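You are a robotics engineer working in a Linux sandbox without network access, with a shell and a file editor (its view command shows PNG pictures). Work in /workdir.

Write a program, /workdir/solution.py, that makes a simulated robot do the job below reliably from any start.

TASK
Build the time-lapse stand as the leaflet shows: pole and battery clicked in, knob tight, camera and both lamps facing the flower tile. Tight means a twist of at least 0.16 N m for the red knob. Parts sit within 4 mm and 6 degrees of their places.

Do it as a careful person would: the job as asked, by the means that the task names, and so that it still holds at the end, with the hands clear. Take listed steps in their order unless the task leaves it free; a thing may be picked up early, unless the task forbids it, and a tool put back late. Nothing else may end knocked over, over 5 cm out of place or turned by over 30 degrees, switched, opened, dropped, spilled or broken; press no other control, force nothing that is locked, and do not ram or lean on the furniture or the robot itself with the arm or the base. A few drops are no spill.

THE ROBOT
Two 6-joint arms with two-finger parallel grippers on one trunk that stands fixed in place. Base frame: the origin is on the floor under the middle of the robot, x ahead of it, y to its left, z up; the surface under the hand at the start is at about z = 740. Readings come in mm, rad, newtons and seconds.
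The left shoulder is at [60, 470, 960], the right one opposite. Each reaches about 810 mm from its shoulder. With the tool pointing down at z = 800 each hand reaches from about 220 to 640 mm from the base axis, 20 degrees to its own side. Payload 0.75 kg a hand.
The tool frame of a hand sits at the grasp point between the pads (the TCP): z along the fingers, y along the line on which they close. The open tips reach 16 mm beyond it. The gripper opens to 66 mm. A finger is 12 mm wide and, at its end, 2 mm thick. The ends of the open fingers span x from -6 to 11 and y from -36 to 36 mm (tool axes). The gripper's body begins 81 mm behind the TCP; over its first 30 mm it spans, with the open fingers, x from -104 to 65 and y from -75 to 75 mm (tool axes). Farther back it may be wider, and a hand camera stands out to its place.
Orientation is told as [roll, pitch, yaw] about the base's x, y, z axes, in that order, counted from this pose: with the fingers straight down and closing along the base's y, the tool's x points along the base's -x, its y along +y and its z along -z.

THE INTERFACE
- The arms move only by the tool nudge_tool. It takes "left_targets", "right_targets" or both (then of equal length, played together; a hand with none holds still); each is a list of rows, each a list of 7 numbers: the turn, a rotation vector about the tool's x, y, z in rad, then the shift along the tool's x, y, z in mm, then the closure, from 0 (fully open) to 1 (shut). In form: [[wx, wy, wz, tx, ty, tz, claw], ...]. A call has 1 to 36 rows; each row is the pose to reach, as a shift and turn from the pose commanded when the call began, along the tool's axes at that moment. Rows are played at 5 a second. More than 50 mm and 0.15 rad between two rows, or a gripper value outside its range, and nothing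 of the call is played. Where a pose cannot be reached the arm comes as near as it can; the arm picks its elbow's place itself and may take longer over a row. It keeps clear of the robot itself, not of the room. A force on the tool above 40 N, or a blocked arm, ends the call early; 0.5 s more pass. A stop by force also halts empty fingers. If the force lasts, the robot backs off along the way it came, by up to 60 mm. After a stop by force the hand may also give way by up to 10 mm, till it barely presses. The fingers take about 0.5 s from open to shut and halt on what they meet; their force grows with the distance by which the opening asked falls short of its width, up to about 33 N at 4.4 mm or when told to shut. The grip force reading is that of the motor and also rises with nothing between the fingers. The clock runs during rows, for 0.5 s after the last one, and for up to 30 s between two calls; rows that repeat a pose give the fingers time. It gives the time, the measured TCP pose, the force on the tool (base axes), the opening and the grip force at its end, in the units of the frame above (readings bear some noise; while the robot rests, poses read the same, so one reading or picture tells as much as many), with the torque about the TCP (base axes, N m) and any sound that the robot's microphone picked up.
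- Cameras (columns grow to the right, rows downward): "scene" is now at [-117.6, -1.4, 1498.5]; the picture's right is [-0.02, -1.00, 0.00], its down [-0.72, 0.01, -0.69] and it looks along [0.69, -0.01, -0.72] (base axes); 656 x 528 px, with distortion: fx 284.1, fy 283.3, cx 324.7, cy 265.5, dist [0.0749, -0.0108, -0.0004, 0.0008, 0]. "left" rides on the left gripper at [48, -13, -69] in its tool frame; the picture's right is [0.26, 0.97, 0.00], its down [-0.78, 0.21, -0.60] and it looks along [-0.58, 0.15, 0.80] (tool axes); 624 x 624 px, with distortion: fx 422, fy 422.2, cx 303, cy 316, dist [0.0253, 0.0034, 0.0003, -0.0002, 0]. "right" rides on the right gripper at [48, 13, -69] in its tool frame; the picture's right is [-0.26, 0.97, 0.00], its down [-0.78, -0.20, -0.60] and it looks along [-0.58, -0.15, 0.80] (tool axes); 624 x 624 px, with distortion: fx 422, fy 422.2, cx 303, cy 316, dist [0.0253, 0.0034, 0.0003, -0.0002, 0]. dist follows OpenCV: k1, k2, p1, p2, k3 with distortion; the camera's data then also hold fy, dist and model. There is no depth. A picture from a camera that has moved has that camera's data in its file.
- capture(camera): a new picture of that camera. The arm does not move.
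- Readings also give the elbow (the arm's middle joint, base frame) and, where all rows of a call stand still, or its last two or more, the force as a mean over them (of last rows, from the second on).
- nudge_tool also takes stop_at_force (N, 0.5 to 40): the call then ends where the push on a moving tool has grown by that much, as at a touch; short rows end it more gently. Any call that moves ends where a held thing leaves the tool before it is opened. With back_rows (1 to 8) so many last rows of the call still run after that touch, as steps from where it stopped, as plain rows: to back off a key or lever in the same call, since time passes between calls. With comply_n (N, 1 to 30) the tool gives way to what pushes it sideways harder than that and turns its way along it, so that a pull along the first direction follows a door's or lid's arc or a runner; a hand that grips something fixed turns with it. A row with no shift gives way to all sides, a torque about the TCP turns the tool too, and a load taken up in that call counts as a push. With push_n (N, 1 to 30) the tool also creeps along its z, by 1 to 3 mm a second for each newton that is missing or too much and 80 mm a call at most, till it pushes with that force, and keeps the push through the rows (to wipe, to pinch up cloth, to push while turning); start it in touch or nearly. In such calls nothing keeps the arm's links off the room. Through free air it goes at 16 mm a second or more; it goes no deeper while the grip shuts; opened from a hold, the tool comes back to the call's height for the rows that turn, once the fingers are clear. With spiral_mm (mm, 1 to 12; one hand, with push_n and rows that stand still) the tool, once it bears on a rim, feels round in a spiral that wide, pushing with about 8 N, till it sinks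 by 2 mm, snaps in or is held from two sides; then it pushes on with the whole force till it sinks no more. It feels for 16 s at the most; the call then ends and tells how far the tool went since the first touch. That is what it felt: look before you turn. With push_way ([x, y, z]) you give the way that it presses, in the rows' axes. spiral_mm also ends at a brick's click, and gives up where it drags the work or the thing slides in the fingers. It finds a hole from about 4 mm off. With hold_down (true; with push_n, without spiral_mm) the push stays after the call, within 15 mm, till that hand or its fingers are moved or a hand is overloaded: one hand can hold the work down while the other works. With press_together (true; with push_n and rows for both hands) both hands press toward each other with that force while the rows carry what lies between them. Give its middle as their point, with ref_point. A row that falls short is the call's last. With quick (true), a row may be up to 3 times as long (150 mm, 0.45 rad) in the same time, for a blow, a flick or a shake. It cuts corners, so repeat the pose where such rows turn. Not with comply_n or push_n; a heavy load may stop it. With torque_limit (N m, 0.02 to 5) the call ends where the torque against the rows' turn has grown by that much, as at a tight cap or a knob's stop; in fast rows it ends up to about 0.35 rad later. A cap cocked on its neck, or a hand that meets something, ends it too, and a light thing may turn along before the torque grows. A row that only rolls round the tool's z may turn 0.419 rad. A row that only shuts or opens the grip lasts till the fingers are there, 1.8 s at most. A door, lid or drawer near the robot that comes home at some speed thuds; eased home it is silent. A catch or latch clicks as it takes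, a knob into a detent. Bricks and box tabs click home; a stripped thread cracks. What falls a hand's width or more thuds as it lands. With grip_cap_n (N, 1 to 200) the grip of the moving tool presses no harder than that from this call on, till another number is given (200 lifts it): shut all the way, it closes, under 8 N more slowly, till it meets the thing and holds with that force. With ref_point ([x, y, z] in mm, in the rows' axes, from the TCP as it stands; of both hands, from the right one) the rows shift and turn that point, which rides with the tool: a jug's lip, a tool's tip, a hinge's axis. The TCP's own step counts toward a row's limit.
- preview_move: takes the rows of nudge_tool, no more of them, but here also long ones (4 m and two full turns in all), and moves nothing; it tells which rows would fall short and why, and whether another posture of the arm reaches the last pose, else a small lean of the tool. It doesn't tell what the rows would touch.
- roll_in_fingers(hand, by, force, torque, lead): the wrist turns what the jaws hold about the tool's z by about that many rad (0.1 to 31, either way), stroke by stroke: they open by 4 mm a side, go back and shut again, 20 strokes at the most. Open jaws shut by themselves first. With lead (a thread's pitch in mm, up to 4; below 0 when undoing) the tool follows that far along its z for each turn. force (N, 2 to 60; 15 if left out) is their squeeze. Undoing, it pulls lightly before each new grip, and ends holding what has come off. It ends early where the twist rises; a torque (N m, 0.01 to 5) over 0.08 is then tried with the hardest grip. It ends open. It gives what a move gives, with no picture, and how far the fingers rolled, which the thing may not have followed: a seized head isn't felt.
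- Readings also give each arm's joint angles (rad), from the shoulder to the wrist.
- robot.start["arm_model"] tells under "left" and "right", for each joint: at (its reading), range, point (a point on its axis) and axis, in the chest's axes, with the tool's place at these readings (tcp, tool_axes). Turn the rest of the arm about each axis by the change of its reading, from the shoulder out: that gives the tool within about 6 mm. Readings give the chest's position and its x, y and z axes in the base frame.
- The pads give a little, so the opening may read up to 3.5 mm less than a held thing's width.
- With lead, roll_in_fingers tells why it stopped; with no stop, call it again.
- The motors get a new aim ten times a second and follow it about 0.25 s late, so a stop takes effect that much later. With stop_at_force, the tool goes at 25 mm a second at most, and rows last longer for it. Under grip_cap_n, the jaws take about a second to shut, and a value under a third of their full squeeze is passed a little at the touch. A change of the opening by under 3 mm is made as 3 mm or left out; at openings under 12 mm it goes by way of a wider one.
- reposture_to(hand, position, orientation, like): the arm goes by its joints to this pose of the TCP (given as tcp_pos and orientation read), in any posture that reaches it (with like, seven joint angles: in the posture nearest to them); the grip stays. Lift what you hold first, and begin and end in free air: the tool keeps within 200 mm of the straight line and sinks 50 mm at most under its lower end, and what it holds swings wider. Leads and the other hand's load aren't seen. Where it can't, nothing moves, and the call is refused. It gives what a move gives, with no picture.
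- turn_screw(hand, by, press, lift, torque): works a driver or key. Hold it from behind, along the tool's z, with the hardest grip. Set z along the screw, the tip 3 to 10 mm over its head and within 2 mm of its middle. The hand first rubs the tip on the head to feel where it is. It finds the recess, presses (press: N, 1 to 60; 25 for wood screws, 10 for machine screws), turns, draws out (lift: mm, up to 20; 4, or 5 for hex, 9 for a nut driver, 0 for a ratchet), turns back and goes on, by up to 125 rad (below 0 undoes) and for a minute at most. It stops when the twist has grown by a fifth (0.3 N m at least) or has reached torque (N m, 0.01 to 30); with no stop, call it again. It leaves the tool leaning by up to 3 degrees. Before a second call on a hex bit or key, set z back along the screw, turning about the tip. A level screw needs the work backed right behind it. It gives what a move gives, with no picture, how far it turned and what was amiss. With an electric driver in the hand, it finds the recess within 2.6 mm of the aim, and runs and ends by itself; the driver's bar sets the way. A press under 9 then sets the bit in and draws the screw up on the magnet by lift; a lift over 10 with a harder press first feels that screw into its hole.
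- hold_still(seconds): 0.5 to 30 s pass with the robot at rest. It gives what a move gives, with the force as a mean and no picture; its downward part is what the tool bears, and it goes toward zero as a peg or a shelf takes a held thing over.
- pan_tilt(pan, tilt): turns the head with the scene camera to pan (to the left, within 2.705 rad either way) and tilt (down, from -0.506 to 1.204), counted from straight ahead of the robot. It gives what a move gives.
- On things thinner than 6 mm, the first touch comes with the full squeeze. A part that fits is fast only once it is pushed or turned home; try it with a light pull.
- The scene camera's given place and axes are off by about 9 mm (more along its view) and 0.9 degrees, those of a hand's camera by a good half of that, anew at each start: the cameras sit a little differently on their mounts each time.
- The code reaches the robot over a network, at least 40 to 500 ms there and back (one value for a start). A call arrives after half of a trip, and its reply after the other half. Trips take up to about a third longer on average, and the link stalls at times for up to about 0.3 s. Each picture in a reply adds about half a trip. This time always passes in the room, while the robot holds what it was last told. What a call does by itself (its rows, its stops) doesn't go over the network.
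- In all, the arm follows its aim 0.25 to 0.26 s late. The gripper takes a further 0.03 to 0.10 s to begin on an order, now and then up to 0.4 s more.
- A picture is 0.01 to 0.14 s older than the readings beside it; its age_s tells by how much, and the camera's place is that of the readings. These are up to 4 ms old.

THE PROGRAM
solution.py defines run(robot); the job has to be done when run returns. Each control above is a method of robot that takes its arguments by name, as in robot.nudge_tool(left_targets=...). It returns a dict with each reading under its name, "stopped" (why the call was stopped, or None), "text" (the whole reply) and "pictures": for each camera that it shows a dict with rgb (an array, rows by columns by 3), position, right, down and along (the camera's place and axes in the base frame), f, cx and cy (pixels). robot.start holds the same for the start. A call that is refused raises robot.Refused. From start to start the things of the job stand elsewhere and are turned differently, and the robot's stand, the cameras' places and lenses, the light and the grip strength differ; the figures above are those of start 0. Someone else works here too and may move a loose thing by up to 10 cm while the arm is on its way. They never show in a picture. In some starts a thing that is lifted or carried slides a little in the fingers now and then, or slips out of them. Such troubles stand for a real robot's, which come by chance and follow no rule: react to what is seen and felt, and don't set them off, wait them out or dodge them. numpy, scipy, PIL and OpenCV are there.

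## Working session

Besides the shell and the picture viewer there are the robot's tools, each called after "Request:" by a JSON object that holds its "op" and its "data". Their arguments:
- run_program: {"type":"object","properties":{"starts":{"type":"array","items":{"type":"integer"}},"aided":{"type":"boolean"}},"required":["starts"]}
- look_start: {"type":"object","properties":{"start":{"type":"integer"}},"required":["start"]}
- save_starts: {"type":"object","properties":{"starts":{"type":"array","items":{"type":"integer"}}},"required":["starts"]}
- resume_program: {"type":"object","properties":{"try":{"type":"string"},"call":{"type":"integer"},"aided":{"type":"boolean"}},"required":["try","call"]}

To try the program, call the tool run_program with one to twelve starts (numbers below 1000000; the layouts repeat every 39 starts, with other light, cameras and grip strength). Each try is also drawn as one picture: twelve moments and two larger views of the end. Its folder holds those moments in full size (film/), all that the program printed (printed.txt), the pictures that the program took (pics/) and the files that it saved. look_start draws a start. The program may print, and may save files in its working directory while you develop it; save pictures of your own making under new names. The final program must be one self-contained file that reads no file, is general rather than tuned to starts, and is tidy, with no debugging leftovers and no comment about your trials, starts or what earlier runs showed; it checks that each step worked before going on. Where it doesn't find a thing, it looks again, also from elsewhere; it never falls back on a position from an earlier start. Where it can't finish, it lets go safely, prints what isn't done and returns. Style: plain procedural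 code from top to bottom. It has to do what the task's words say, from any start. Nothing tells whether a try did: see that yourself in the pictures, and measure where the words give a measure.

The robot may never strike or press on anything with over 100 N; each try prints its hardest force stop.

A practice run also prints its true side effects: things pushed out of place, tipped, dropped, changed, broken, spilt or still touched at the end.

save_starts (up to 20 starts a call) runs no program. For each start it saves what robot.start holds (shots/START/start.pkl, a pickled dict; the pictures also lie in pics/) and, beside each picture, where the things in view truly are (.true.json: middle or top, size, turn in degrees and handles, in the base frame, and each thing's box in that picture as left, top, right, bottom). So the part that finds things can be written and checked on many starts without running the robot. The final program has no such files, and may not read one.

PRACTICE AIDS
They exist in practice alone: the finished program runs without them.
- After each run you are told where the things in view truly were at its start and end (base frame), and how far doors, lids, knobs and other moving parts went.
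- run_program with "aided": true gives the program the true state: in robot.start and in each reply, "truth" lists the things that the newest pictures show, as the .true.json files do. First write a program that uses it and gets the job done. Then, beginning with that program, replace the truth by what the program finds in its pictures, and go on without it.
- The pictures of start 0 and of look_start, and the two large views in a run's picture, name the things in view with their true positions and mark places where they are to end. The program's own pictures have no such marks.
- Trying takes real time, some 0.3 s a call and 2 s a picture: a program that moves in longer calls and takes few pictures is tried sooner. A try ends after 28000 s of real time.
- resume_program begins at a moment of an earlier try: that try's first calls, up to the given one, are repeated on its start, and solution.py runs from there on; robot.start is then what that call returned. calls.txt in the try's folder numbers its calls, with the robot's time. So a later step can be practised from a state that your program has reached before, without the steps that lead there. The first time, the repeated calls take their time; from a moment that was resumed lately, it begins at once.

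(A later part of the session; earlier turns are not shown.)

```bash
cd /workdir; cat src/50_vision.py src/60_finding.py
```

```text
# ---------------------------------------------------------------- measuring in pictures

def make_view(arm, picture):
    """A picture without lens distortion, with what the arm was doing when it was taken."""
    K = np.array([[picture['f'], 0, picture['cx']], [0, picture['fy'], picture['cy']], [0, 0, 1]])
    maps = cv2.initUndistortRectifyMap(K, np.array(picture['dist']), None, K, picture['rgb'].shape[1::-1], cv2.CV_32F)
    image = cv2.remap(picture['rgb'].astype(np.float32), *maps, cv2.INTER_LINEAR, borderMode=cv2.BORDER_REPLICATE)
    view = Record(arm=arm, K=K, image=cv2.GaussianBlur(image, (0, 0), 0.5), opening=arm.opening, maps={},
                           q=joints_for(arm, camera_pose(picture) @ inv(arm.camera)))
    locate_view(view)
    return view


def locate_view(view):
    """Places the view by the arm's readings. Its slack is the covariance of that place, as a twist about pivot."""
    view.pose = tool_pose(view.arm, view.q) @ view.arm.mount
    view.pivot, view.slack = view.pose[:3, 3], np.diag(np.repeat(view.arm.doubt, 3) ** 2)


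def snapshot(arm):
    view = make_view(arm, job.robot.capture(camera=arm.name)['pictures'][arm.name])
    arm.q = view.q
    return view


def project(view, C):
    """Pixels of points in the camera's frame."""
    return C[..., :2] / np.maximum(C[..., 2:], 1.0) * np.diag(view.K)[:2] + view.K[:2, 2]


def in_picture(view, pixels, border=4):
    return ((pixels > border) & (pixels < np.array(view.image.shape[1::-1]) - border - 1)).all(-1)


def sample(image, pixels):
    flat = pixels.astype(np.float32).reshape(len(pixels), -1, 2)
    values = [cv2.remap(image, part, None, cv2.INTER_LINEAR, borderMode=cv2.BORDER_REPLICATE)
              for part in np.split(flat, range(30000, len(flat), 30000))]
    return np.concatenate(values).reshape(pixels.shape[:-1] + image.shape[2:])


def blockers(view, ignore):
    """The shapes that may hide something in this view, with their poses in the camera's frame."""
    return [(finger_shape(view.opening), inv(view.arm.mount))] + [
        (t.shape, inv(view.pose) @ t.pose) for t in job.things if t.pose is not None and t not in ignore]


def unhidden(C, shapes):
    """Which points in the camera's frame none of the shapes hides."""
    seen = np.ones(len(C), bool)
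    for shape, M in shapes:
        middle, reach = apply(M, shape.middle), norm(shape.half)
        near = seen & (norm(np.cross(unit(C), middle)) < reach) & (norm(C) > norm(middle) - reach)
        if near.any():
            seen[near] = ~hidden(shape, inv(M)[:3, 3], apply(inv(M), C[near] - 4 * unit(C[near])), 0.7)
    return seen


def visible_edges(shape, M, view, shapes):
    """Points, directions and weights of the edges of a shape that show when it is at M in the camera's frame."""
    eye = inv(M)[:3, 3]
    ray = unit(eye - shape.points)
    front1, front2 = (shape.n1 * ray).sum(1) > 0, (shape.n2 * ray).sum(1) > 0
    outline = front1 != front2
    out, side = unit(shape.n1 + shape.n2), unit(np.cross(shape.along, ray))
    side *= np.sign((side * out).sum(1))[:, None]
    P = shape.points + shape.radius[:, None] * np.where(outline[:, None], side, out)
    C = apply(M, P)
    shown = front1 & front2 & ~shape.smooth | outline & ~shape.hollow
    i = np.flatnonzero(shown & (C[:, 2] > 15) & in_picture(view, project(view, C))
                       & (np.abs((ray * shape.along).sum(1)) < 0.97))
    i = i[~hidden(shape, eye, P[i] + (0.25 + 0.45 * shape.radius[i, None]) * out[i])]
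    i = i[unhidden(C[i], shapes)]
    weights = np.where(outline, 1, np.where(shape.radius > 1.1, 0.1, 0.6)) * np.where(shape.hollow, 0.3, 1)
    return P[i], shape.along[i], weights[i]


def edge_candidates(view, pixels, along, reach):
    """Offsets and strengths of the picture's edges across each pixel, and the directions across."""
    across = along[:, ::-1] * [1, -1]
    offsets = np.arange(-reach - 1, reach + 1.01, 0.5)
    profile = sample(view.image, pixels[:, None, None] + offsets[:, None, None] * across[:, None, None]
                     + np.array([[-1.5], [0], [1.5]]) * along[:, None, None]).mean(2)
    step = np.sqrt(((profile[:, 4:] - profile[:, :-4]) ** 2).mean(2))
    before, here, after = step[:, :-2], step[:, 1:-1], step[:, 2:]
    fine = np.clip(0.25 * (before - after) / np.minimum(before - 2 * here + after, -1e-6), -0.5, 0.5)
    step = step * 8 / np.sqrt((profile[:, 4:] + profile[:, :-4]).mean(2) / 2 + 8)
    size = step[:, 1:-1]
    strength = size ** 2 / (size ** 2 + 25) * np.sqrt(size / np.maximum(step.max(1, keepdims=True), 1e-6))
    return offsets[3:-3] + fine, strength * ((here >= before) & (here > after)), across


def slack_at(view, centre, size):
    """The view's slack as a twist about centre. Blur makes a thing of this size seem nearer or farther, too."""
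    offset = centre - view.pivot
    A = np.eye(6)
    A[3:, :3] = np.cross(np.eye(3), offset).T
    deeper = np.r_[0, 0, 0, offset] * norm(offset) / (1.3 * view.K[0, 0] * size) * (view.slack[0, 0] > 1e-8)
    return A @ view.slack @ A.T + np.outer(deeper, deeper)


def fit(shape, start, views, spread, ignore=(), blurs=(5, 3, 2, 1.2, 0.8), shapes=None):
    """Moves a shape from the pose start till its edges lie on those in the views.

    spread is how far it may be off, as a turn and a shift along the room's axes. Each view may be off by its slack.
    Gives the pose, the share of edges that were found (score), and for each view the pose that suits it best.
    """
    centre = apply(start, shape.middle)
    prior = np.diag(1 / np.array(spread, float) ** 2)
    x = np.zeros(6)
    parts = [Record(view=v, x=np.zeros(6), shapes=blockers(v, ignore) if shapes is None else shapes, score=0.0,
                    tie=np.linalg.inv(slack_at(v, centre, norm(shape.half)))) for v in views]
    for width in blurs:
        for p in parts:
            p.blur = width * np.clip(240 / norm(centre - p.view.pivot), 1, 2.2)
            M = twist(p.x, centre) @ start
            local = inv(p.view.pose) @ M
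            P, along, p.weights = visible_edges(shape, local, p.view, p.shapes)
            p.information = np.zeros((6, 6))
            if len(P) < 8:
                p.weights = p.weights[:0]
                continue
            C = apply(local, P)
            pixels = project(p.view, C)
            along = unit(project(p.view, apply(local, P + 0.3 * along)) - pixels)
            p.offsets, p.strength, across = edge_candidates(p.view, pixels, along, int(2.5 * p.blur + 1.5))
            push = p.view.K[0, 0] / C[:, 2:] * np.c_[across, -(across * C[:, :2]).sum(1) / C[:, 2]]
            push = push @ p.view.pose[:3, :3].T
            p.J = np.c_[np.cross(apply(M, P) - apply(M, shape.middle), push), push]
            p.offsets += (p.J @ p.x)[:, None]
        used = [p for p in parts if len(p.weights)]
        for _ in range(4):
            A, b = prior.copy(), np.zeros(6)
            for p in used:
                match = p.strength * np.exp(-0.5 * ((p.offsets - (p.J @ p.x)[:, None]) / p.blur) ** 2)
                total = match.sum(1)
                weights = 0.3 / p.blur ** 2 * p.weights * total / (total + 0.15)
                p.information = p.J.T @ (weights[:, None] * p.J)
                p.pull = p.J.T @ (weights * (match * p.offsets).sum(1) / (total + 1e-9))
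                p.covariance = np.linalg.inv(p.information + p.tie)
                p.score = p.weights @ np.minimum(1.5 * match.max(1), 1) / p.weights.sum()
                A += p.tie @ p.covariance @ p.information
                b += p.tie @ p.covariance @ p.pull
            x = np.linalg.solve(A, b)
            for p in parts:
                p.x = p.covariance @ (p.pull + p.tie @ x) if len(p.weights) else x
    for p in parts:
        p.pose, p.amount = twist(p.x, centre) @ start, p.weights.sum()
    amount = sum(p.amount for p in parts)
    return Record(pose=twist(x, centre) @ start, covariance=np.linalg.inv(A), parts=parts, amount=amount,
                           centre=centre + x[3:], score=sum(p.score * p.amount for p in parts) / (amount + 1e-9))


def edge_map(view, blur):
    """For twelve directions, how near each pixel is to an edge of that direction."""
    if blur not in view.maps:
        image = cv2.GaussianBlur(np.sqrt(view.image + 8) * 16, (0, 0), 0.8)
        gx, gy = cv2.Sobel(image, cv2.CV_32F, 1, 0) / 4, cv2.Sobel(image, cv2.CV_32F, 0, 1) / 4
        xx, xy, yy = (gx * gx).mean(2), (gx * gy).mean(2), (gy * gy).mean(2)
        angle, strength = 0.5 * np.arctan2(2 * xy, xx - yy), (xx + yy) / (xx + yy + 25)
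        disc = cv2.getStructuringElement(cv2.MORPH_ELLIPSE, (2 * blur + 1, 2 * blur + 1))
        layers = [cv2.GaussianBlur(cv2.dilate(strength * np.cos(angle - k * np.pi / 12) ** 16, disc), (0, 0),
                                   blur / 2 + 0.3) for k in range(12)]
        view.maps[blur] = np.array([layer - 0.7 * cv2.blur(layer, (41, 41)) for layer in layers], np.float16)
    return view.maps[blur]


def edge_match(view, P, along, poses, blur=4):
    """How well edge points lie on the picture's edges at each of many poses in the camera's frame."""
    pixels = project(view, apply(poses, P))
    way = project(view, apply(poses, P + along)) - pixels
    layer = np.round(np.arctan2(way[..., 0], -way[..., 1]) * 12 / np.pi).astype(int) % 12
    inside = in_picture(view, pixels, 0)
    u, v = np.moveaxis(np.round(pixels).astype(int), -1, 0) * inside
    return (edge_map(view, blur)[layer, v, u] * inside).mean(-1, dtype=float)


def sharp_edges(shape, M, view, shapes, count=120):
    P, along, weights = visible_edges(shape, M, view, shapes)
    chosen = some(np.flatnonzero(weights > 0.4), count)
    return P[chosen], along[chosen]


def find_mount(arm, views):
    """Measures how the camera sits on the hand, from the edges of the open fingers."""
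    shape, start = finger_shape(OPEN), inv(arm.camera)
    fixed = [Record(**{**vars(v), 'pose': EYE, 'pivot': np.zeros(3), 'slack': 1e-9 * np.eye(6)})
             for v in views]
    poses = shift(grid(*[np.arange(-12, 12.1, 1.5)] * 2, np.arange(-21, 22, 3))) @ start
    match = sum(edge_match(v, *sharp_edges(shape, start, v, []), poses) for v in views)
    fits = [fit(shape, poses[i], fixed, [0.002] * 3 + [6] * 3, shapes=[]) for i in np.argsort(-match)[:3]]
    best = max(fits, key=lambda f: f.score)
    arm.mount = inv(best.pose)
    return best.score


def viewpoints(arm, target, distance, lowest=0.8):
    """Joint readings from which the camera has the target in plain sight, and the directions in which it looks."""
    count = 900
    around, spin = job.random.uniform(-np.pi, np.pi, (2, count))
    down = np.arcsin(job.random.uniform(np.sin(lowest), 1, count))
    cameras = (shift(target) @ turn(Z, around) @ turn(Y, np.pi / 2 + down) @ turn(Z, spin)
               @ shift(-distance * Z) @ turn(X, -0.19))
    tools = cameras @ inv(arm.mount)
    q, margin = solve(arm, tools)
    keep = np.flatnonzero((margin > 0.06) & (tools[:, 2, 2] < -0.3) & (np.abs(q[:, 3]) < 1.7) & (q[:, 4] > 0.4))
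    for thing in job.things:
        if thing.pose is not None and outside(thing.shape, apply(inv(thing.pose), target)) > 12:
            local = inv(thing.pose)
            keep = keep[~hidden(thing.shape, apply(local, target), apply(local, cameras[keep, :3, 3]), 6)]
    keep = keep[clearance(arm, q[keep], arm.opening, [arm.held], load_points(arm)) > 22]
    return q[keep], unit(target - cameras[keep, :3, 3])


# ---------------------------------------------------------------- finding things by colour and shape

# Against the table's colour: log(red / green), log(blue / green), their spreads, least and most log brightness.
COLOURS = np.array([(0.05, 0.0, 0.11, 0.11, -5, -0.45), (0.07, -0.04, 0.04, 0.06, -0.45, 2),
                    (0.74, -0.72, 0.2, 0.35, -2, 2), (1.15, -0.1, 0.4, 0.2, -3, 2), (-0.17, -0.13, 0.07, 0.08, -2, 0.3),
                    (0.06, -0.07, 0.13, 0.13, 0.2, 2), (0.25, -0.34, 0.1, 0.14, -1.1, 1),
                    (0.08, -0.05, 0.045, 0.06, -0.1, 2), (0, 0, 0.04, 0.05, -0.6, 0.5)], np.float32)
CELL = 3.0
CORNER = np.array([150, -620, TABLE])
CELLS = (415, 230)
LEVELS = np.r_[0:48:4, 48:190:9]
# The ways in which a thing may lie, as turns from upright.
FLAT, TIPPED = [EYE], [turn(X, a * np.pi / 2) for a in (1, -1, 2)] + [turn(Y, np.pi / 2)]
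RESTS = {
    'base': FLAT, 'lamp board': FLAT, 'boom board': FLAT, 'leaflet': FLAT,
    'battery': [EYE, turn(X, np.pi / 2), turn(Y, np.pi / 2)],
    'tile': [EYE, turn(X, np.pi / 2)],
    'lamp': [EYE, turn(X, 1.43), turn(X, -np.pi / 2), turn(Y, 1.4), turn(Y, -1.4)],
    'pole': [EYE, turn(X, np.pi / 2)],
    'boom': [EYE, turn(X, 2.95), turn(Y, np.pi / 2), turn(Y, -np.pi / 2)],
    'knob': [EYE, turn(X, np.pi), turn(X, np.pi / 2), turn(X, 0.92)],
    'camera': [EYE, turn(X, np.pi), turn(X, np.pi / 2), turn(X, 0.6), turn(Y, 0.45), turn(Y, np.pi / 2)],
    'weight': [EYE, turn(X, np.pi / 2)],
}


def named(name):
    return next(thing for thing in job.things if thing.name == name)


def chroma(view):
    logs = np.log(cv2.blur(view.image, (3, 3)) + 2)
    return np.dstack([logs[..., 0] - logs[..., 1], logs[..., 2] - logs[..., 1], logs[..., 1]])


def learn_table_colour(arm, views):
    """The table's colour in this arm's camera: the commonest greyish colour on the table's plane."""
    P = np.c_[grid(np.arange(330, 620, 6), np.arange(-560, 560, 6)), [TABLE] * 49 * 187]
    seen = []
    for view in views:
        C = apply(inv(view.pose), P)
        pixels = project(view, C)
        seen.append(sample(chroma(view), pixels[in_picture(view, pixels) & unhidden(C, blockers(view, ())[:1])]))
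    seen = np.concatenate(seen)
    seen = seen[norm(seen[:, :2] - [-0.05, 0.03]) < 0.16]
    arm.table_colour = np.median(seen[seen[:, 2] > np.percentile(seen[:, 2], 85) - 0.4], 0)


def tints(view):
    """The view's colours against that of the table."""
    if 'tints' not in view.maps:
        c = chroma(view) - view.arm.table_colour
        table = c[..., 2][(norm(c[..., :2]) < 0.035) & (np.abs(c[..., 2]) < 0.45)]
        c[..., 2] -= np.median(table) if len(table) > 8000 else 0
        view.maps['tints'] = c.astype(np.float16)
    return view.maps['tints'].astype(np.float32)


def likeness(c, colour):
    a, b, spread_a, spread_b, low, high = np.moveaxis(COLOURS[colour], -1, 0)
    off = ((c[..., 0] - a) / spread_a) ** 2 + ((c[..., 1] - b) / spread_b) ** 2
    return np.clip(np.minimum(c[..., 2] - low, high - c[..., 2]) / 0.2 + 0.5, 0, 1) / (1 + off * off)


def skin_score(thing, result):
    """How well the surface of a fitted thing has its colours. A part of no colour must not have the main one."""
    shape, values = thing.shape, [[0.0]]
    for part in result.parts:
        local = inv(part.view.pose) @ part.pose
        eye, C = inv(local)[:3, 3], apply(local, shape.skin)
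        pixels = project(part.view, C)
        seen = ((shape.skin_normals * unit(eye - shape.skin)).sum(1) > 0.3) & in_picture(part.view, pixels)
        seen &= ~hidden(shape, eye, shape.skin + 0.3 * shape.skin_normals) & unhidden(C, part.shapes)
        if seen.any():
            plain = shape.skin_colours[seen] == NONE
            like = likeness(sample(tints(part.view), pixels[seen]), np.where(plain, shape.colour, shape.skin_colours[seen]))
            values.append(np.where(plain, 0.7 - 0.7 * like, like))
    return np.concatenate(values).mean()


def silhouette(view, solids):
    """The pixels that solids cover, each given with its pose in the camera's frame."""
    mask = np.zeros(view.image.shape[:2], np.uint8)
    for solid, M in solids:
        C = apply(M, solid.rings.reshape(-1, 3))
        if C[:, 2].max() > 5:
            pixels = np.clip(project(view, np.c_[C[:, :2], np.maximum(C[:, 2], 5)]), -5000, 5000)
            cv2.fillConvexPoly(mask, cv2.convexHull(pixels.round().astype(np.int32)), 1)
    return cv2.dilate(mask, np.ones((5, 5), np.uint8))


def evidence(views, colour, ignore):
    """For each cell of the space over the table, how many of the views that see it show this colour there.

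    What a known thing of that colour explains counts against it.
    """
    sums = np.zeros((len(LEVELS), *CELLS, 2), np.float32)
    for view in views:
        shapes = blockers(view, ignore)
        clear = 1 - silhouette(view, [(s, shapes[0][1]) for s in shapes[0][0].solids])
        known = silhouette(view, [(s, M) for shape, M in shapes[1:] for s in shape.solids
                                  if s.colour == colour or colour in (METAL, WHITE) and shape.colour in (WHITE, PAPER)])
        both = np.dstack([likeness(tints(view), colour) * clear * (1 - known), clear * (1 - 0.6 * known)]).astype(np.float32)
        to_camera = inv(view.pose)[:3]
        for k, level in enumerate(LEVELS):
            H = view.K @ np.c_[to_camera[:, :2] * CELL, to_camera @ np.r_[CORNER + level * Z, 1]]
            layer = cv2.warpPerspective(both, H, CELLS[::-1], flags=cv2.INTER_LINEAR | cv2.WARP_INVERSE_MAP)
            layer[H[2, 0] * np.arange(CELLS[1]) + H[2, 1] * np.arange(CELLS[0])[:, None] + H[2, 2] < 40] = 0
            sums[k] += layer
    return sums[..., 0] / (sums[..., 1] + 0.25), sums[..., 1]


def look_up(volume, P):
    column, row = np.moveaxis(np.round((P[..., :2] - CORNER[:2]) / CELL).astype(int), -1, 0)
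    level = np.searchsorted((LEVELS[1:] + LEVELS[:-1]) / 2, P[..., 2] - TABLE)
    return volume[level, row.clip(0, CELLS[0] - 1), column.clip(0, CELLS[1] - 1)]


def surface_height(P, ignore=()):
    """The height of the table, board or base top under each point."""
    height = np.full(P.shape[:-1], TABLE)
    for thing in job.things:
        if thing.pose is not None and thing.name in ('base', 'lamp board', 'boom board') and thing not in ignore:
            inside = (np.abs(apply(inv(thing.pose), np.c_[P[..., :2], height]))[:, :2] < thing.shape.half[:2]).all(1)
            height[inside] = TABLE + (20 if thing.name == 'base' else 6)
    return height


def resting(shape, rest):
    """The pose of a shape that lies on z = 0 in this way, with its middle over the origin."""
    M = rest @ shift(-shape.middle)
    return shift(-apply(M, shape.corners)[:, 2].min() * Z) @ M


def surround(shape, M):
    """Points beside a shape at M, level with its inside, in its own frame."""
    P = apply(M, np.concatenate([P for _, P in shape.filling]))
    around = (P[:, None] + apply(turn(Z, np.arange(8) * np.pi / 4), 13 * X)).reshape(-1, 3)
    gap = np.min([outside(shape, apply(inv(M), around + up * Z)) for up in (-12, 0, 12)], 0)
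    return apply(inv(M), some(around[gap > 4], 50))


def colour_score(shape, volumes, M, ring):
    inside = sum(look_up(volumes[c], apply(M, P)).sum(-1) for c, P in shape.filling)
    inside = inside / sum(len(P) for _, P in shape.filling)
    return inside - 0.6 * look_up(volumes[shape.colour], apply(M, ring)).mean(-1)


def guesses(thing, volumes, near, reach):
    """The poses at which the thing's colours are best found, a few for each way of lying."""
    shape, size = thing.shape, norm(thing.shape.half[:2])
    step = np.clip(size / 11, 4, 12)
    places = grid(np.arange(220, 830, step), np.arange(-560, 560, step), [0])
    places = places[norm(places[:, :2] - near[:2]) < reach]
    places[:, 2] = surface_height(places, [thing])
    for other in job.things:
        if other.name == 'leaflet' and other.pose is not None and other is not thing:
            places = places[(np.abs(apply(inv(other.pose), places))[:, :2] > other.shape.half[:2]).any(1)]
    found = []
    for rest in RESTS[thing.name]:
        M = resting(shape, rest)
        ring = surround(shape, M)
        core = apply(M, dict(shape.filling)[shape.colour]).mean(0)
        level = look_up(volumes[shape.colour], places + core[2] * Z)
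        spots = places[np.argsort(-level)[:min(700, (level > 0.25).sum())]]
        if not len(spots):
            continue
        angles = np.arange(0, 2 * np.pi, np.pi / 15)
        poses = (shift(spots)[:, None] @ turn(Z, angles) @ shift(-core * [1, 1, 0]) @ M).reshape(-1, 4, 4)
        scores = np.concatenate([colour_score(shape, volumes, part, ring) for part in np.array_split(poses, 8)])
        for _ in range(4):
            best = poses[scores.argmax()]
            centre = apply(best, shape.middle)
            scores[(norm(apply(poses, shape.middle) - centre) < 0.4 * size)
                   & (np.abs(rotvec(poses @ inv(best))[:, 2]) < 0.7)] = -1
            for spread in (1.0, 0.5):
                steps = job.random.normal(size=(150, 6)) * [0, 0, 0.1, step, step, 2] * spread
                tries = twist(steps, centre) @ best
                values = colour_score(shape, volumes, tries, ring)
                best = tries[values.argmax()]
            found.append((values.max(), best))
    return sorted(found, key=lambda g: -g[0])


def best_views(thing, M, views, count):
    """The views that show the most of a thing at M from the nearest."""
    P = apply(M, some(thing.shape.points, 40))

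    def worth(view):
        C = apply(inv(view.pose), P)
        seen = in_picture(view, project(view, C)) & (C[:, 2] > 20) & unhidden(C, blockers(view, [thing]))
        return seen.mean() ** 2 / norm(C).mean()
    return sorted(views, key=worth, reverse=True)[:count]


def slid(thing, M, views, reach, swing):
    """M, slid by up to reach and turned by up to swing on the table till its edges match best."""
    for step, span, angle in ((8, reach, swing), (3, 10, 0.05)):
        edges = [(v, sharp_edges(thing.shape, inv(v.pose) @ M, v, blockers(v, [thing])[:step < 8], 80)) for v in views]
        places = np.arange(-span, span + 1, step)
        moves = grid([0], [0], np.arange(-angle, angle + 1e-6, step / 190), places, places, [0])
        poses = twist(moves, apply(M, thing.shape.middle)) @ M
        match = [sum(len(e[0]) * edge_match(v, *e, inv(v.pose) @ part) for v, e in edges if len(e[0]))
                 + np.zeros(len(part)) for part in np.array_split(poses, len(poses) // 3000 + 1)]
        M = poses[np.concatenate(match).argmax()]
    return M


def spun(thing, centre, views):
    """For each way of lying, the pose near centre at which the edges match best."""
    floor = np.r_[centre[:2], surface_height(centre[None], [thing])]
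    moves = shift(grid(*[np.arange(-24, 25, 3)] * 2, [0]))
    for rest in RESTS[thing.name]:
        found = []
        for angle in np.arange(0, 2 * np.pi, np.pi / 14):
            M = shift(floor) @ turn(Z, angle) @ resting(thing.shape, rest)
            edges = [(v, sharp_edges(thing.shape, inv(v.pose) @ M, v, blockers(v, [thing])[:1], 60)) for v in views]
            match = sum(edge_match(v, *e, inv(v.pose) @ moves @ M) for v, e in edges if len(e[0]) > 20)
            found.append((np.max(match), moves[np.argmax(match)] @ M))
        yield from [M for _, M in sorted(found, key=lambda f: -f[0])[:2]]


def search(thing, views, near=np.zeros(3), reach=2000):
    """Looks for a thing in the views. Gives the best fit, with its quality between 0 and 1, or None."""
    shape, large = thing.shape, RESTS[thing.name] is FLAT
    volumes = {c: evidence(views, c, [thing])[0] for c, _ in shape.filling}
    found = guesses(thing, volumes, near, reach)
    top = max([0.1] + [value for value, _ in found])
    starts = [M for value, M in found[:12] if value > 0.45 * top]
    if thing.name == 'leaflet':
        starts = [on_table(740, y, -np.pi / 2) for y in (-160, 0, 160)]
    elif large:
        starts = [M @ turn(Z, k * np.pi / 2) for M in starts[:1] for k in range(4)]

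    def examine(M):
        chosen = best_views(thing, M, views, 4)
        if large:
            M = slid(thing, M, chosen, *((100, 0.5) if thing.name == 'leaflet' else (56, 0.34)))
        spread = [0.004, 0.004, 0.15, 12, 12, 1] if large else [0.25] * 3 + [8] * 3
        result = fit(shape, M, chosen, spread, [thing], (7, 5, 3, 2, 1.2, 1))
        result.colour = max(0.0, colour_score(shape, volumes, result.pose, surround(shape, result.pose)))
        sunk = TABLE - apply(result.pose, shape.corners)[:, 2].min()
        shown = min(1.0, result.amount / (0.12 * len(shape.points) * len(chosen)))
        result.skin = skin_score(thing, result)
        result.quality = (result.score * (shown * (result.skin + 0.05)) ** 0.5 * (0.7 if sunk > 7 else 1)
                          * ((result.colour + 0.05) / (top + 0.05)) ** 0.25)
        return result

    if thing.name == 'pole':
        best = examine(named('lamp board').pose @ shift([-45, 70, 6]))
        if best.score > 0.55 and tilt(best.pose) < 0.1:
            return best
    best = max(map(examine, starts), key=lambda f: f.quality, default=None)
    if best is not None and best.score < 0.82 and not large:
        more = spun(thing, best.centre, best_views(thing, best.pose, views, 3))
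        best = max([best, *map(examine, more)], key=lambda f: f.quality)
    return best


def lights_side(battery, views):
    """Turns the battery's pose so that its lights are on top. Tells whether the views show which side that is."""
    patch = np.c_[grid(np.arange(-21, 22, 1.5), np.arange(-7.5, 8, 1.5)), [36] * 29 * 11]
    flipped = battery.pose @ shift(36 * Z) @ turn(X, np.pi)
    votes = [0.0]
    for sign, M in ((1, battery.pose), (-1, flipped)):
        for view in views:
            local = inv(view.pose) @ M
            C = apply(local, patch)
            facing = -local[:3, 2] @ unit(C.mean(0))
            if facing > 0.35 and in_picture(view, project(view, C)).all() and unhidden(C, blockers(view, [battery])).all():
                red = sample(tints(view), project(view, C))[:, 0]
                lights = np.abs(patch[:, :2]).max(1) < 15
                dip = np.median(red) - np.percentile(red[lights & (np.abs(patch[:, 1]) < 5)], 8)
                votes.append(sign * facing * 300 / norm(C.mean(0)) * np.clip((dip - 0.17) / 0.12, -1, 2))
    if sum(votes) < 0:
        battery.pose = flipped
    return abs(sum(votes)) > 0.6
```

```bash
cd /workdir; cat src/62_calibrate.py src/64_survey.py src/70_planning.py src/80_handling.py dev/wrap.py dev/lg.sh dev/pics.py
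```

```text
# ---------------------------------------------------------------- calibrating the arms

def sight(view, thing, wide):
    """Fits a known thing in one view whose own place is in doubt by up to wide rad."""
    local = inv(view.pose) @ thing.pose
    P, along = sharp_edges(thing.shape, local, view, blockers(view, [thing])[:1])
    if len(P) < 20:
        return None
    steps = np.arange(-wide, wide + 1e-6, 0.012)
    turns = grid(steps, steps, np.linspace(-0.7, 0.7, 5) * wide)
    match = edge_match(view, P, along, turn(turns) @ local)
    fits = []
    for _ in range(3):
        best = turns[match.argmax()]
        match[norm(turns - best) < 0.03] = -1
        loose = Record(**{**vars(view), 'pose': view.pose @ turn(-best),
                                   'slack': np.diag(np.repeat([0.05, 20.0], 3) ** 2)})
        result = fit(thing.shape, thing.pose, [loose], [1e-4] * 6, [thing], (7, 5, 3, 2, 1.2, 0.8))
        fits.append((result.score * result.amount ** 0.3, result.score, inv(loose.pose) @ result.parts[0].pose))
        if result.score > 0.85:
            break
    _, score, local = max(fits, key=lambda f: f[0])
    return Record(q=view.q, local=local, score=score)


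def on_table(x, y, angle):
    return shift([x, y, TABLE]) @ turn(Z, angle)


def calibrate(base):
    """Finds both arms' errors and the base's pose from all sightings of the base."""
    def misses(x):
        out = [x[3:] / np.tile(CALIBRATION_SPREAD, 2)]
        for arm, errors in zip(job.arms, x[3:].reshape(2, -1)):
            if arm.sightings:
                cameras = tool_pose(arm, np.array([s.q for s in arm.sightings]), errors) @ arm.mount
                seen = cameras @ np.array([s.local for s in arm.sightings])
                out.append((untwist(inv(on_table(*x[:3])) @ seen) / np.repeat([0.004, 1.2], 3)).ravel())
        return np.concatenate(out)

    start = np.r_[base.pose[:2, 3], heading(base.pose), job.arms[0].errors, job.arms[1].errors]
    scale = np.r_[5, 5, 0.01, np.tile(CALIBRATION_SPREAD, 2)]
    x = least_squares(misses, start, x_scale=scale, loss='soft_l1', f_scale=2.5).x
    base.pose = on_table(*x[:3])
    for arm, errors in zip(job.arms, x[3:].reshape(2, -1)):
        arm.errors = errors
        arm.goal = tool_pose(arm, arm.aim)
        arm.doubt = (0.005, 1.5) if len(arm.sightings) > 3 else (0.03, 6.0)


# ---------------------------------------------------------------- looking round

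PARTS = ['battery', 'knob', 'tile', 'camera', 'boom', 'pole', 'lamp', 'lamp', 'weight']
# The least edge score and surface score at which a fit is believed.
LEAST = {'pole': (0.5, 0.0), 'lamp board': (0.45, 0.4), 'weight': (0.62, 0.25), 'tile': (0.68, 0.25),
         'camera': (0.62, 0.25), 'leaflet': (0.6, 0.2)}


def middle(thing):
    return apply(thing.pose, thing.shape.middle)


def nearest_arm(point):
    return job.arms[int(point[1] < 0)]


def look(arm, target, distance, earlier=(), lowest=0.9, bend=0.0):
    """Takes a picture of the target, from above or unlike the earlier ones. bend values unlike joint angles."""
    target = np.asarray(target, float)
    if arm.held is None and arm.opening < OPEN - 3:
        set_opening(arm, OPEN)
    for scale in (1, 1.25, 0.8, 1.6, 2):
        q, ways = viewpoints(arm, target, distance * scale, lowest)
        if len(q):
            break
    else:
        raise Trouble('the %s camera has no free view of %s' % (arm.name, target.round()))
    unlike = [norm(ways - unit(target - v.pivot)) + bend * norm((q - v.q) * [2, 2, 2, 1, 1, 0.5]) for v in earlier]
    worth = (np.min(unlike, 0) if earlier else -2 * ways[:, 2]) - 0.1 * np.abs(q - arm.q).max(1)
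    travel(arm, q[worth.argmax()])
    return snapshot(arm)


def look_round(arm, target, distance, count, earlier=(), lowest=0.9):
    views = list(earlier)
    for _ in range(count):
        views.append(look(arm, target, distance, views, lowest))
    return views


def believed(thing, result):
    score, skin = LEAST.get(thing.name, (0.68, 0.35))
    return result is not None and result.score > score and result.skin >= skin and result.amount > 12


def measure(thing, views, spread=(0.06, 3.0)):
    """Fits a thing near where it is thought to be. Gives the fit, or None if the thing is not there."""
    spread = [0.003, 0.003, spread[0], spread[1], spread[1], 0.7] if RESTS[thing.name] is FLAT else np.repeat(spread, 3)
    result = fit(thing.shape, thing.pose, views, spread, [thing])
    result.skin = skin_score(thing, result)
    return result if believed(thing, result) else None


def place_at(thing, M):
    """Notes a thing's pose. What is built on it goes along."""
    for other in job.things:
        if other.seat is thing:
            place_at(other, M @ inv(thing.pose) @ other.pose)
    thing.pose = M


def calibrate_arm(arm, base):
    """Measures the camera's mount and the arm's errors from views of the base in many postures."""
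    views = [snapshot(arm), look(arm, [490, 20 * arm.side, TABLE], 450)]
    find_mount(arm, views)
    learn_table_colour(arm, views)
    del views[0]
    for attempt in range(14):
        locate_view(views[-1])
        if base.pose is None:
            result = search(base, views[-1:], np.array([490, 0]), 260)
            base.pose = result.pose if result is not None and result.score > 0.6 else None
        sighting = base.pose is not None and sight(views[-1], base, 0.13 if len(arm.sightings) < 3 else 0.05)
        views[-1].maps.clear()
        if sighting and sighting.score > 0.75:
            arm.sightings.append(sighting)
            calibrate(base)
        elif not job.arms[0].sightings:
            base.pose = None
        if len(arm.sightings) == 7:
            return [v for v in views if not locate_view(v)]
        if base.pose is None:
            views.append(look(arm, [490, 0, TABLE], 450, views))
        else:
            views.append(look(arm, middle(base), 300 + 50 * (attempt % 2), views, 0.75, 3.0))
    raise Trouble('the base was not seen well by the %s camera' % arm.name)


def table_edge(views):
    """How far ahead the table begins."""
    top, seen = evidence(views, TOP, ())
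    weights = np.minimum(seen[0, 70:-70, :75], 1)
    profile = (top[0, 70:-70, :75] * weights).sum(0) / (weights.sum(0) + 5)
    return CORNER[0] + CELL * (np.convolve(profile, [1] * 8 + [-1] * 8, 'valid').argmax() + 7.5)


def survey():
    """Calibrates both arms and finds every thing on the table."""
    job.things = [Record(name=name, shape=SHAPES[name], pose=None, seat=None, failures=[])
                  for name in ['base', 'lamp board', 'boom board', 'leaflet'] + PARTS]
    for arm in job.arms:
        park(arm)
    of_base, of_side = [], {}
    for arm in job.arms:
        of_base += calibrate_arm(arm, named('base'))
        y = 270 * arm.side
        of_side[arm.side] = look_round(arm, [470, y, TABLE], 400, 3) + [look(arm, [x, y, TABLE], 380) for x in (630, 360)]
        travel(arm, solve(arm, shift([330, 200 * arm.side, 1100]) @ turn(Z, -0.3 * arm.side) @ turn(Y, np.pi - 0.3))[0])
        of_side[arm.side] += [snapshot(arm), of_base[-7]]
        park(arm)
    both = of_side[1] + of_side[-1]
    for view in both:
        locate_view(view)
    job.edge = table_edge(both)
    for thing in job.things[1:]:
        side = -1 if thing.name in ('boom board', 'tile', 'camera', 'boom') else 1
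        if thing.name == 'leaflet':
            result = search(thing, both)
        else:
            result = search(thing, of_side[side], np.array([470, 280 * side]), 220 if 'board' in thing.name else 400)
        if believed(thing, result):
            thing.pose = result.pose
    if named('leaflet').pose is not None:
        job.back = 860
    job.floor = TABLE
# ---------------------------------------------------------------- choosing grasps

def level(angle):
    return np.array([np.cos(angle), np.sin(angle), 0])


# Where a thing can be held: the point between the pads, the closing line, the width there,
# how far the finger tips reach past the point, and a cost.
HOLDS = {
    'base': [((0, 65, 39), axis, 36.1, 8, 0) for axis in (X, Y)]
            + [((x, -40, 32), axis, 28.1, 7, 0.2) for x in (-102, 102) for axis in (X, Y)],
    'battery': [((0, 0, 25), Y, 26, 9, 0), ((0, 0, 18), Y, 26, 9, 0.1), ((0, 0, 18), Z, 36, 9, 0.2),
                ((0, 0, 23), X, 56, 8, 0.7), ((0, 0, 18), X, 56, 8, 0.8), ((0, 0, 28), X, 56, 8, 0.9),
                ((18, 0, 18), Y, 26, 9, 0.6), ((-18, 0, 18), Y, 26, 9, 0.6)],
    'tile': [((0, 0, 12), axis, 56, 5.5, 0.3) for axis in (X, Y)]
            + [(18 * level(a) + 8 * Z, Z, 16, 9, 1) for a in np.arange(4) * np.pi / 2],
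    'lamp': [((0, 0, z), axis, 18, 8, cost) for z, cost in ((38, 0.5), (52, 0.2), (66, 0)) for axis in (X, Y)]
            + [(apply(LAMP_HEAD, -3 * Z), X, 44, 8, 0.4), (apply(LAMP_HEAD, 4 * Z), LAMP_HEAD[:3, 1], 13.7, 9, 0.7)],
    'pole': [((0, 0, z), axis, 26, 9, cost) for z, cost in ((55, 0), (70, 0), (90, 0), (127, 0)) for axis in (X, Y)]
            + [((0, 0, 153), axis, 16, 8, 0.4) for axis in (X, Y)],
    'boom': [((0, 0, 13), X, 32, 9, 0), ((0, -32, 10), X, 22, 7, 1.2), ((0, 0, 22), Y, 32, 4.5, 2)],
    'knob': [((0, 0, 19), level(a + np.pi / 6), 35.3, 8, 0) for a in LOBES[:3]]
            + [((0, 0, 19), level(a), 39, 8, 0.8) for a in LOBES[:3]] + [((0, 0, 12), Z, 24.7, 6, 1.5)],
    'camera': [((0, 0, 28), Y, 40, 8, 0), ((0, 0, 23), Y, 40, 9, 0.1), ((0, 0, 28), X, 56, 8, 0.7),
               ((0, 0, 23), X, 56, 8, 0.8)] + [((x, 0, 23), Z, 26.8, 8, 1) for x in (-20, 20)],
    'weight': [((0, 0, 12), level(a), 38, 8, 0) for a in np.arange(6) * np.pi / 6]
              + [(12 * level(a) + 10 * Z, Z, 20, 6, 1) for a in LOBES],
}
PAD_X, TIP = 4.0, 15.8
STAND_OFF, LIFT = 45.0, 40.0
NEVER = 1e3
GRASPS = {}


def grasps_of(thing):
    """All poses of the tool in a thing's frame at which the hand fits round it, with their widths and costs."""
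    if thing.name not in GRASPS:
        rows = []
        for point, axis, width, bite, cost in HOLDS[thing.name]:
            along = unit(np.cross(axis, Z if abs(axis[2]) < 0.9 else X))
            fingers, balls = finger_shape(width + 2), [hand_balls(arm, width + 2) for arm in job.arms]
            for closing in (axis, -axis):
                frame = shift(point)
                frame[:3, :3] = np.array([along, closing, np.cross(along, closing)]).T
                for G in frame @ turn(Y, np.radians(np.arange(0, 360, 7.5))) @ shift([-PAD_X, 0, bite - TIP]):
                    inside = apply(inv(G), thing.shape.points)
                    if (all((outside(thing.shape, apply(G, b[:, :3])) > b[:, 3]).all() for b in balls)
                            and outside(fingers, inside).min() > 0):
                        rows.append((G, width, cost))
        GRASPS[thing.name] = Record(poses=np.array([r[0] for r in rows]), widths=np.array([r[1] for r in rows]),
                                    costs=np.array([r[2] for r in rows]))
    return GRASPS[thing.name]


def reach_cost(arm, tools):
    """How awkward tool poses are for the arm, and its joints there."""
    q, margin = solve(arm, tools)
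    cost = (0.06 / np.maximum(margin, 0.01) + 0.8 * (1 - tools[..., 2, 2] ** 2) + 0.15 * q[..., 3] ** 2
            + 6 * np.maximum(1.4 - q[..., 2], 0) ** 2)
    return np.where(margin > 0.02, cost, NEVER), q


def grasp_room(arm, tools, opening, ignore):
    """The room round the hand at each pose; it counts for less the farther it is from the finger tips."""
    balls = hand_balls(arm, opening)
    scale = 1 + np.maximum(10 - balls[:, 2], 0) / 45
    room = (room_left(apply(tools, balls[:, :3]), balls[:, 3], ignore, each=True) / scale).min(-1)
    edges = np.concatenate([apply(t.pose, t.shape.points) for t in job.things if t.pose is not None and t not in ignore])
    edges = edges[norm(edges - tools[:, :3, 3].mean(0)) < 120]
    open_ones = np.flatnonzero(room > 0)
    if len(edges) and len(open_ones):
        gaps = outside(finger_shape(opening), apply(inv(tools[open_ones]), edges[:: len(edges) // 400 + 1]))
        room[open_ones] = np.minimum(room[open_ones], gaps.min(-1))
    return room


def room_cost(arm, thing, M, chosen, ignore=()):
    """What it costs, in room and reach on the way in and out, to hold a thing at M with these grasps."""
    grasps = grasps_of(thing)
    tools, widths = M @ grasps.poses[chosen], grasps.widths[chosen]
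    back, above = tools @ shift(-STAND_OFF * Z), shift(LIFT * Z) @ tools
    room = np.full(len(tools), 30.0)
    for width in set(widths):
        for poses, opening in ((tools, gape(width)), (tools, width), (tools @ shift(-20 * Z), gape(width)),
                               (back, OPEN), (above, width)):
            i = np.flatnonzero((widths == width) & (room > 0.8))
            if len(i):
                room[i] = np.minimum(room[i], grasp_room(arm, poses[i], opening, [thing, *ignore]))
    q, margin = solve(arm, np.array([tools, back, above]))
    limbs = room_left(limb_points(arm, q[0], tools), 42.0, [thing])
    good = (room > 0.8) & (limbs > 10) & (margin.min(0) > -0.03) & (np.ptp(q, axis=0).max(-1) < 0.9)
    return np.where(good, 2.5 / (np.maximum(room, 0) + 0.3) + 10 * np.maximum(0.04 - margin.min(0), 0), NEVER)


def gape(width):
    return min(width + 11, OPEN)


def plan_moves(thing, goals, stops=(), ignore=()):
    """The cheapest way of bringing a thing to one of the goal places, by way of up to three of the stops.

    Gives its cost and its moves, each an arm, a grasp and a place.
    """
    grasps = grasps_of(thing)
    places = [Record(pose=thing.pose, cost=0.0), *goals, *stops]
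    poses, risks = np.array([p.pose for p in places]), np.array([p.cost for p in places])
    count = len(grasps.poses)
    costs = np.full((len(places), 2, count), NEVER, np.float32)
    p, g = np.nonzero(poses[:, 2, :3] @ grasps.poses[:, :3, 2].T < -0.35)
    for a, arm in enumerate(job.arms):
        near = norm(poses[p, :3, 3] - arm.shoulder) < 850
        costs[p[near], a, g[near]] = reach_cost(arm, poses[p[near]] @ grasps.poses[g[near]])[0]
    for i, goal in enumerate(goals):
        costs[1 + i] += goal.fussy(poses[1 + i] @ grasps.poses)
    costs[0] += np.array([penalty(thing, arm, grasps) for arm in job.arms])
    examined = set()
    flat, each = costs.reshape(len(places), -1), np.tile(grasps.costs, 2) + 2
    for _ in range(400):
        arrive, steps = np.r_[0, [NEVER] * (len(places) - 1)], []
        for _ in range(4 if len(stops) else 1):
            lifted = arrive[:, None] + flat
            source = lifted.argmin(0)
            lowered = lifted.min(0) + each + flat
            arrive = lowered.min(1) + risks
            arrive[0] = NEVER
            steps.append((arrive.copy(), lowered.argmin(1), source))
            arrive[1:1 + len(goals)] = NEVER
        total, last, end = min((s[0][1 + i], k, 1 + i) for k, s in enumerate(steps) for i in range(len(goals)))
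        if total >= NEVER:
            break
        moves, doubtful = [], set()
        for _, grasp, source in steps[last::-1]:
            a, g = divmod(grasp[end], count)
            moves.insert(0, Record(arm=job.arms[a], grasp=g, place=places[end]))
            doubtful |= {(end, a), (source[grasp[end]], a)} - examined
            end = source[grasp[end]]
        if not doubtful:
            return total, moves
        for i, a in doubtful:
            chosen = np.flatnonzero(costs[i, a] < NEVER)
            costs[i, a, chosen] += room_cost(job.arms[a], thing, poses[i], chosen, ignore)
        examined |= doubtful
    return NEVER, []


def penalty(thing, arm, grasps):
    """What is added to grasps like those that have failed on this thing."""
    extra = np.zeros(len(grasps.poses))
    for failed_arm, failed in thing.failures:
        alike = np.abs(grasps.poses[:, :3, 1] @ grasps.poses[failed, :3, 1]) > 0.9
        alike &= norm(grasps.poses[:, :3, 3] - grasps.poses[failed, :3, 3]) < 8
        extra += alike * (0.7 + 0.5 * (failed_arm is arm) * (grasps.poses[:, :3, 0] @ grasps.poses[failed, :3, 0] > 0.9))
    return extra
# ---------------------------------------------------------------- picking up and putting down

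def between_pads(grip, grasp):
    """The nearest pose in the tool's frame at which a thing has its faces flat on the pads."""
    return twist(untwist(grip @ grasp) * [0, 1, 0, 1, 0, 1]) @ inv(grasp)


def measure_grip(arm, view, spread=1.0):
    """Measures how the held thing sits in the fingers. Tells whether it was found there."""
    fixed = Record(**{**vars(view), 'pose': arm.mount, 'pivot': arm.mount[:3, 3], 'slack': 1e-9 * np.eye(6)})
    result = fit(arm.held.shape, between_pads(arm.grip, arm.grasp), [fixed],
                 [0.003, 0.06 * spread, 0.003, 2 * spread, 0.25, 2 * spread], shapes=blockers(view, job.things))
    arm.grip_score = result.score
    if result.score > 0.5 and result.amount > 15:
        arm.grip = result.pose
        return True
    return False


def take(arm, thing, index):
    """Closes the fingers on a thing, after a last look at it."""
    grasps = grasps_of(thing)
    G, width = grasps.poses[index], grasps.widths[index]
    set_opening(arm, OPEN)
    travel(arm, solve(arm, thing.pose @ G @ shift(-STAND_OFF * Z))[0])
    result = measure(thing, [snapshot(arm)], (0.04, 2.0))
    if result is None:
        raise Trouble('the %s is not where it was' % thing.name)
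    seen = result.parts[0].pose
    place_at(thing, result.pose)
    M = seen @ G
    arm.claw = 1 - gape(width) / OPEN
    settle(arm, M @ shift(-22 * Z), 1.2, 3.0, back=-8 * M[:3, 2])
    settle(arm, M, 1.0, 1.5, back=-8 * M[:3, 2])
    grip = inv(tool_pose(arm)) @ seen
    set_opening(arm, 0)
    if not -4.5 < arm.opening - width < 2.5:
        raise Trouble('the fingers did not close on the %s' % thing.name)
    arm.held, arm.grasp, arm.grip = thing, G, between_pads(grip, G)
"""development wrapper: call counter, checkpoints, truth diagnostics"""
import sys,pickle,os,time,glob,json; sys.path.insert(0,'/workdir/dev')
import sol
from sol import *
np.set_printoptions(precision=2,suppress=True,linewidth=180)
NAMES={'stand base':'base','flower tile':'tile','camera boom':'boom','counterweight':'weight','little camera':'camera','little lamp':'lamp','orange battery':'battery','square pole':'pole','red knob':'knob','pole and lamp board':'lamp board','boom and camera board':'boom board','camera stand leaflet':'leaflet'}
LOG=open('log.txt','a')
def log(*a): print('[%d]'%job.robot.n,*a,file=LOG,flush=True)
class Proxy:
    def __init__(s,r,n=0): s.r,s.n,s.start,s.Refused,s.truth=r,n,r.start,r.Refused,None
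    def __getattr__(s,k):
        def f(**a):
            out=getattr(s.r,k)(**a); s.n+=1
            if out.get('truth'): s.truth=out['truth']
            if k!='capture':
                extra=[l for l in out['text'].split('\n') if not l.split(':')[0].split(' ')[0].split('_')[0] in('left','right','time','chest','head','stops','') ]
                if extra or out.get('stopped'): log('   ',k,{x:y for x,y in a.items() if 'targets' not in x and x not in('push_way','position','orientation','like','hand')},'|',' / '.join(extra).replace('the commanded pose is now the measured one','').replace('tool went since the first touch','went')[:300])
            return out
        return f
def checkpoint(tag):
    d={k:v for k,v in vars(job).items() if k not in('robot','reading')}
    pickle.dump((job.robot.n,d),open('ck_%s.pkl'%tag,'wb')); log('checkpoint',tag)
def restore(robot,path):
    n,d=pickle.load(open(path,'rb')); vars(job).update(d)
    for t in job.things: t.shape=SHAPES[t.name]; vars(t).setdefault('failures',[])
    for a in job.arms: vars(a).setdefault('trim',np.zeros(6))
    if robot is not None:
        job.robot=Proxy(robot,n)
        if 'left_tcp_pos' in robot.start: note(robot.start)
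def begin(robot):
    job.robot, job.reading, job.random, job.things = Proxy(robot), robot.start, np.random.default_rng(0), []
    job.floor, job.back = 925, 610
    job.arms = [make_arm('left',1), make_arm('right',-1)]
def where(t):
    return '%s %s yaw %.0f tilt %.0f'%(t.name,middle(t).round(),np.degrees(heading(t.pose)),np.degrees(tilt(t.pose))) if t.pose is not None else t.name+' NONE'
def deg(x): return np.r_[np.degrees(x[:3]),x[3:]].round(1)
def state(arm,goal,tag):
    P=tool_pose(arm)@arm.grip
    log(tag,'off',deg(untwist(inv(goal)@P)),'F',arm.force,'w',arm.opening)
#!/bin/bash
# usage: lg.sh RUNPREFIX [grep-args]
for d in /workdir/runs/$1*; do cut -c1-330 $d/log.txt | sed "s/  */ /g; s/\[ /[/g; s/\.\([] ]\)/\1/g"; tail -n 12 $d/printed.txt; done
import sys,glob,cv2,numpy as np
# usage: pics.py run cols size idx...   (hand pictures, turned upright)
r=sorted(glob.glob('/workdir/runs/'+sys.argv[1]+'*'))[-1]; fs=sorted(glob.glob(r+'/pics/*.png')); cols,size=int(sys.argv[2]),int(sys.argv[3])
idx=sys.argv[4:]; sel=[]
for i in idx: sel+=eval('fs[%s]'%i) if ':' in i else [fs[int(i)]]
ims=[]
for f in sel:
    im=cv2.imread(f); im=im if 'scene' in f else im[::-1,::-1]
    im=cv2.resize((255*(im/230.).clip(0,1)**0.7).astype(np.uint8),(size,size),interpolation=cv2.INTER_AREA); cv2.putText(im,f.split('/')[-1][:-4],(3,13),0,.45,(0,255,255)); ims.append(im)
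while len(ims)%cols: ims.append(0*ims[0])
cv2.imwrite('/tmp/a.png',np.vstack([np.hstack(ims[i:i+cols]) for i in range(0,len(ims),cols)]))
```

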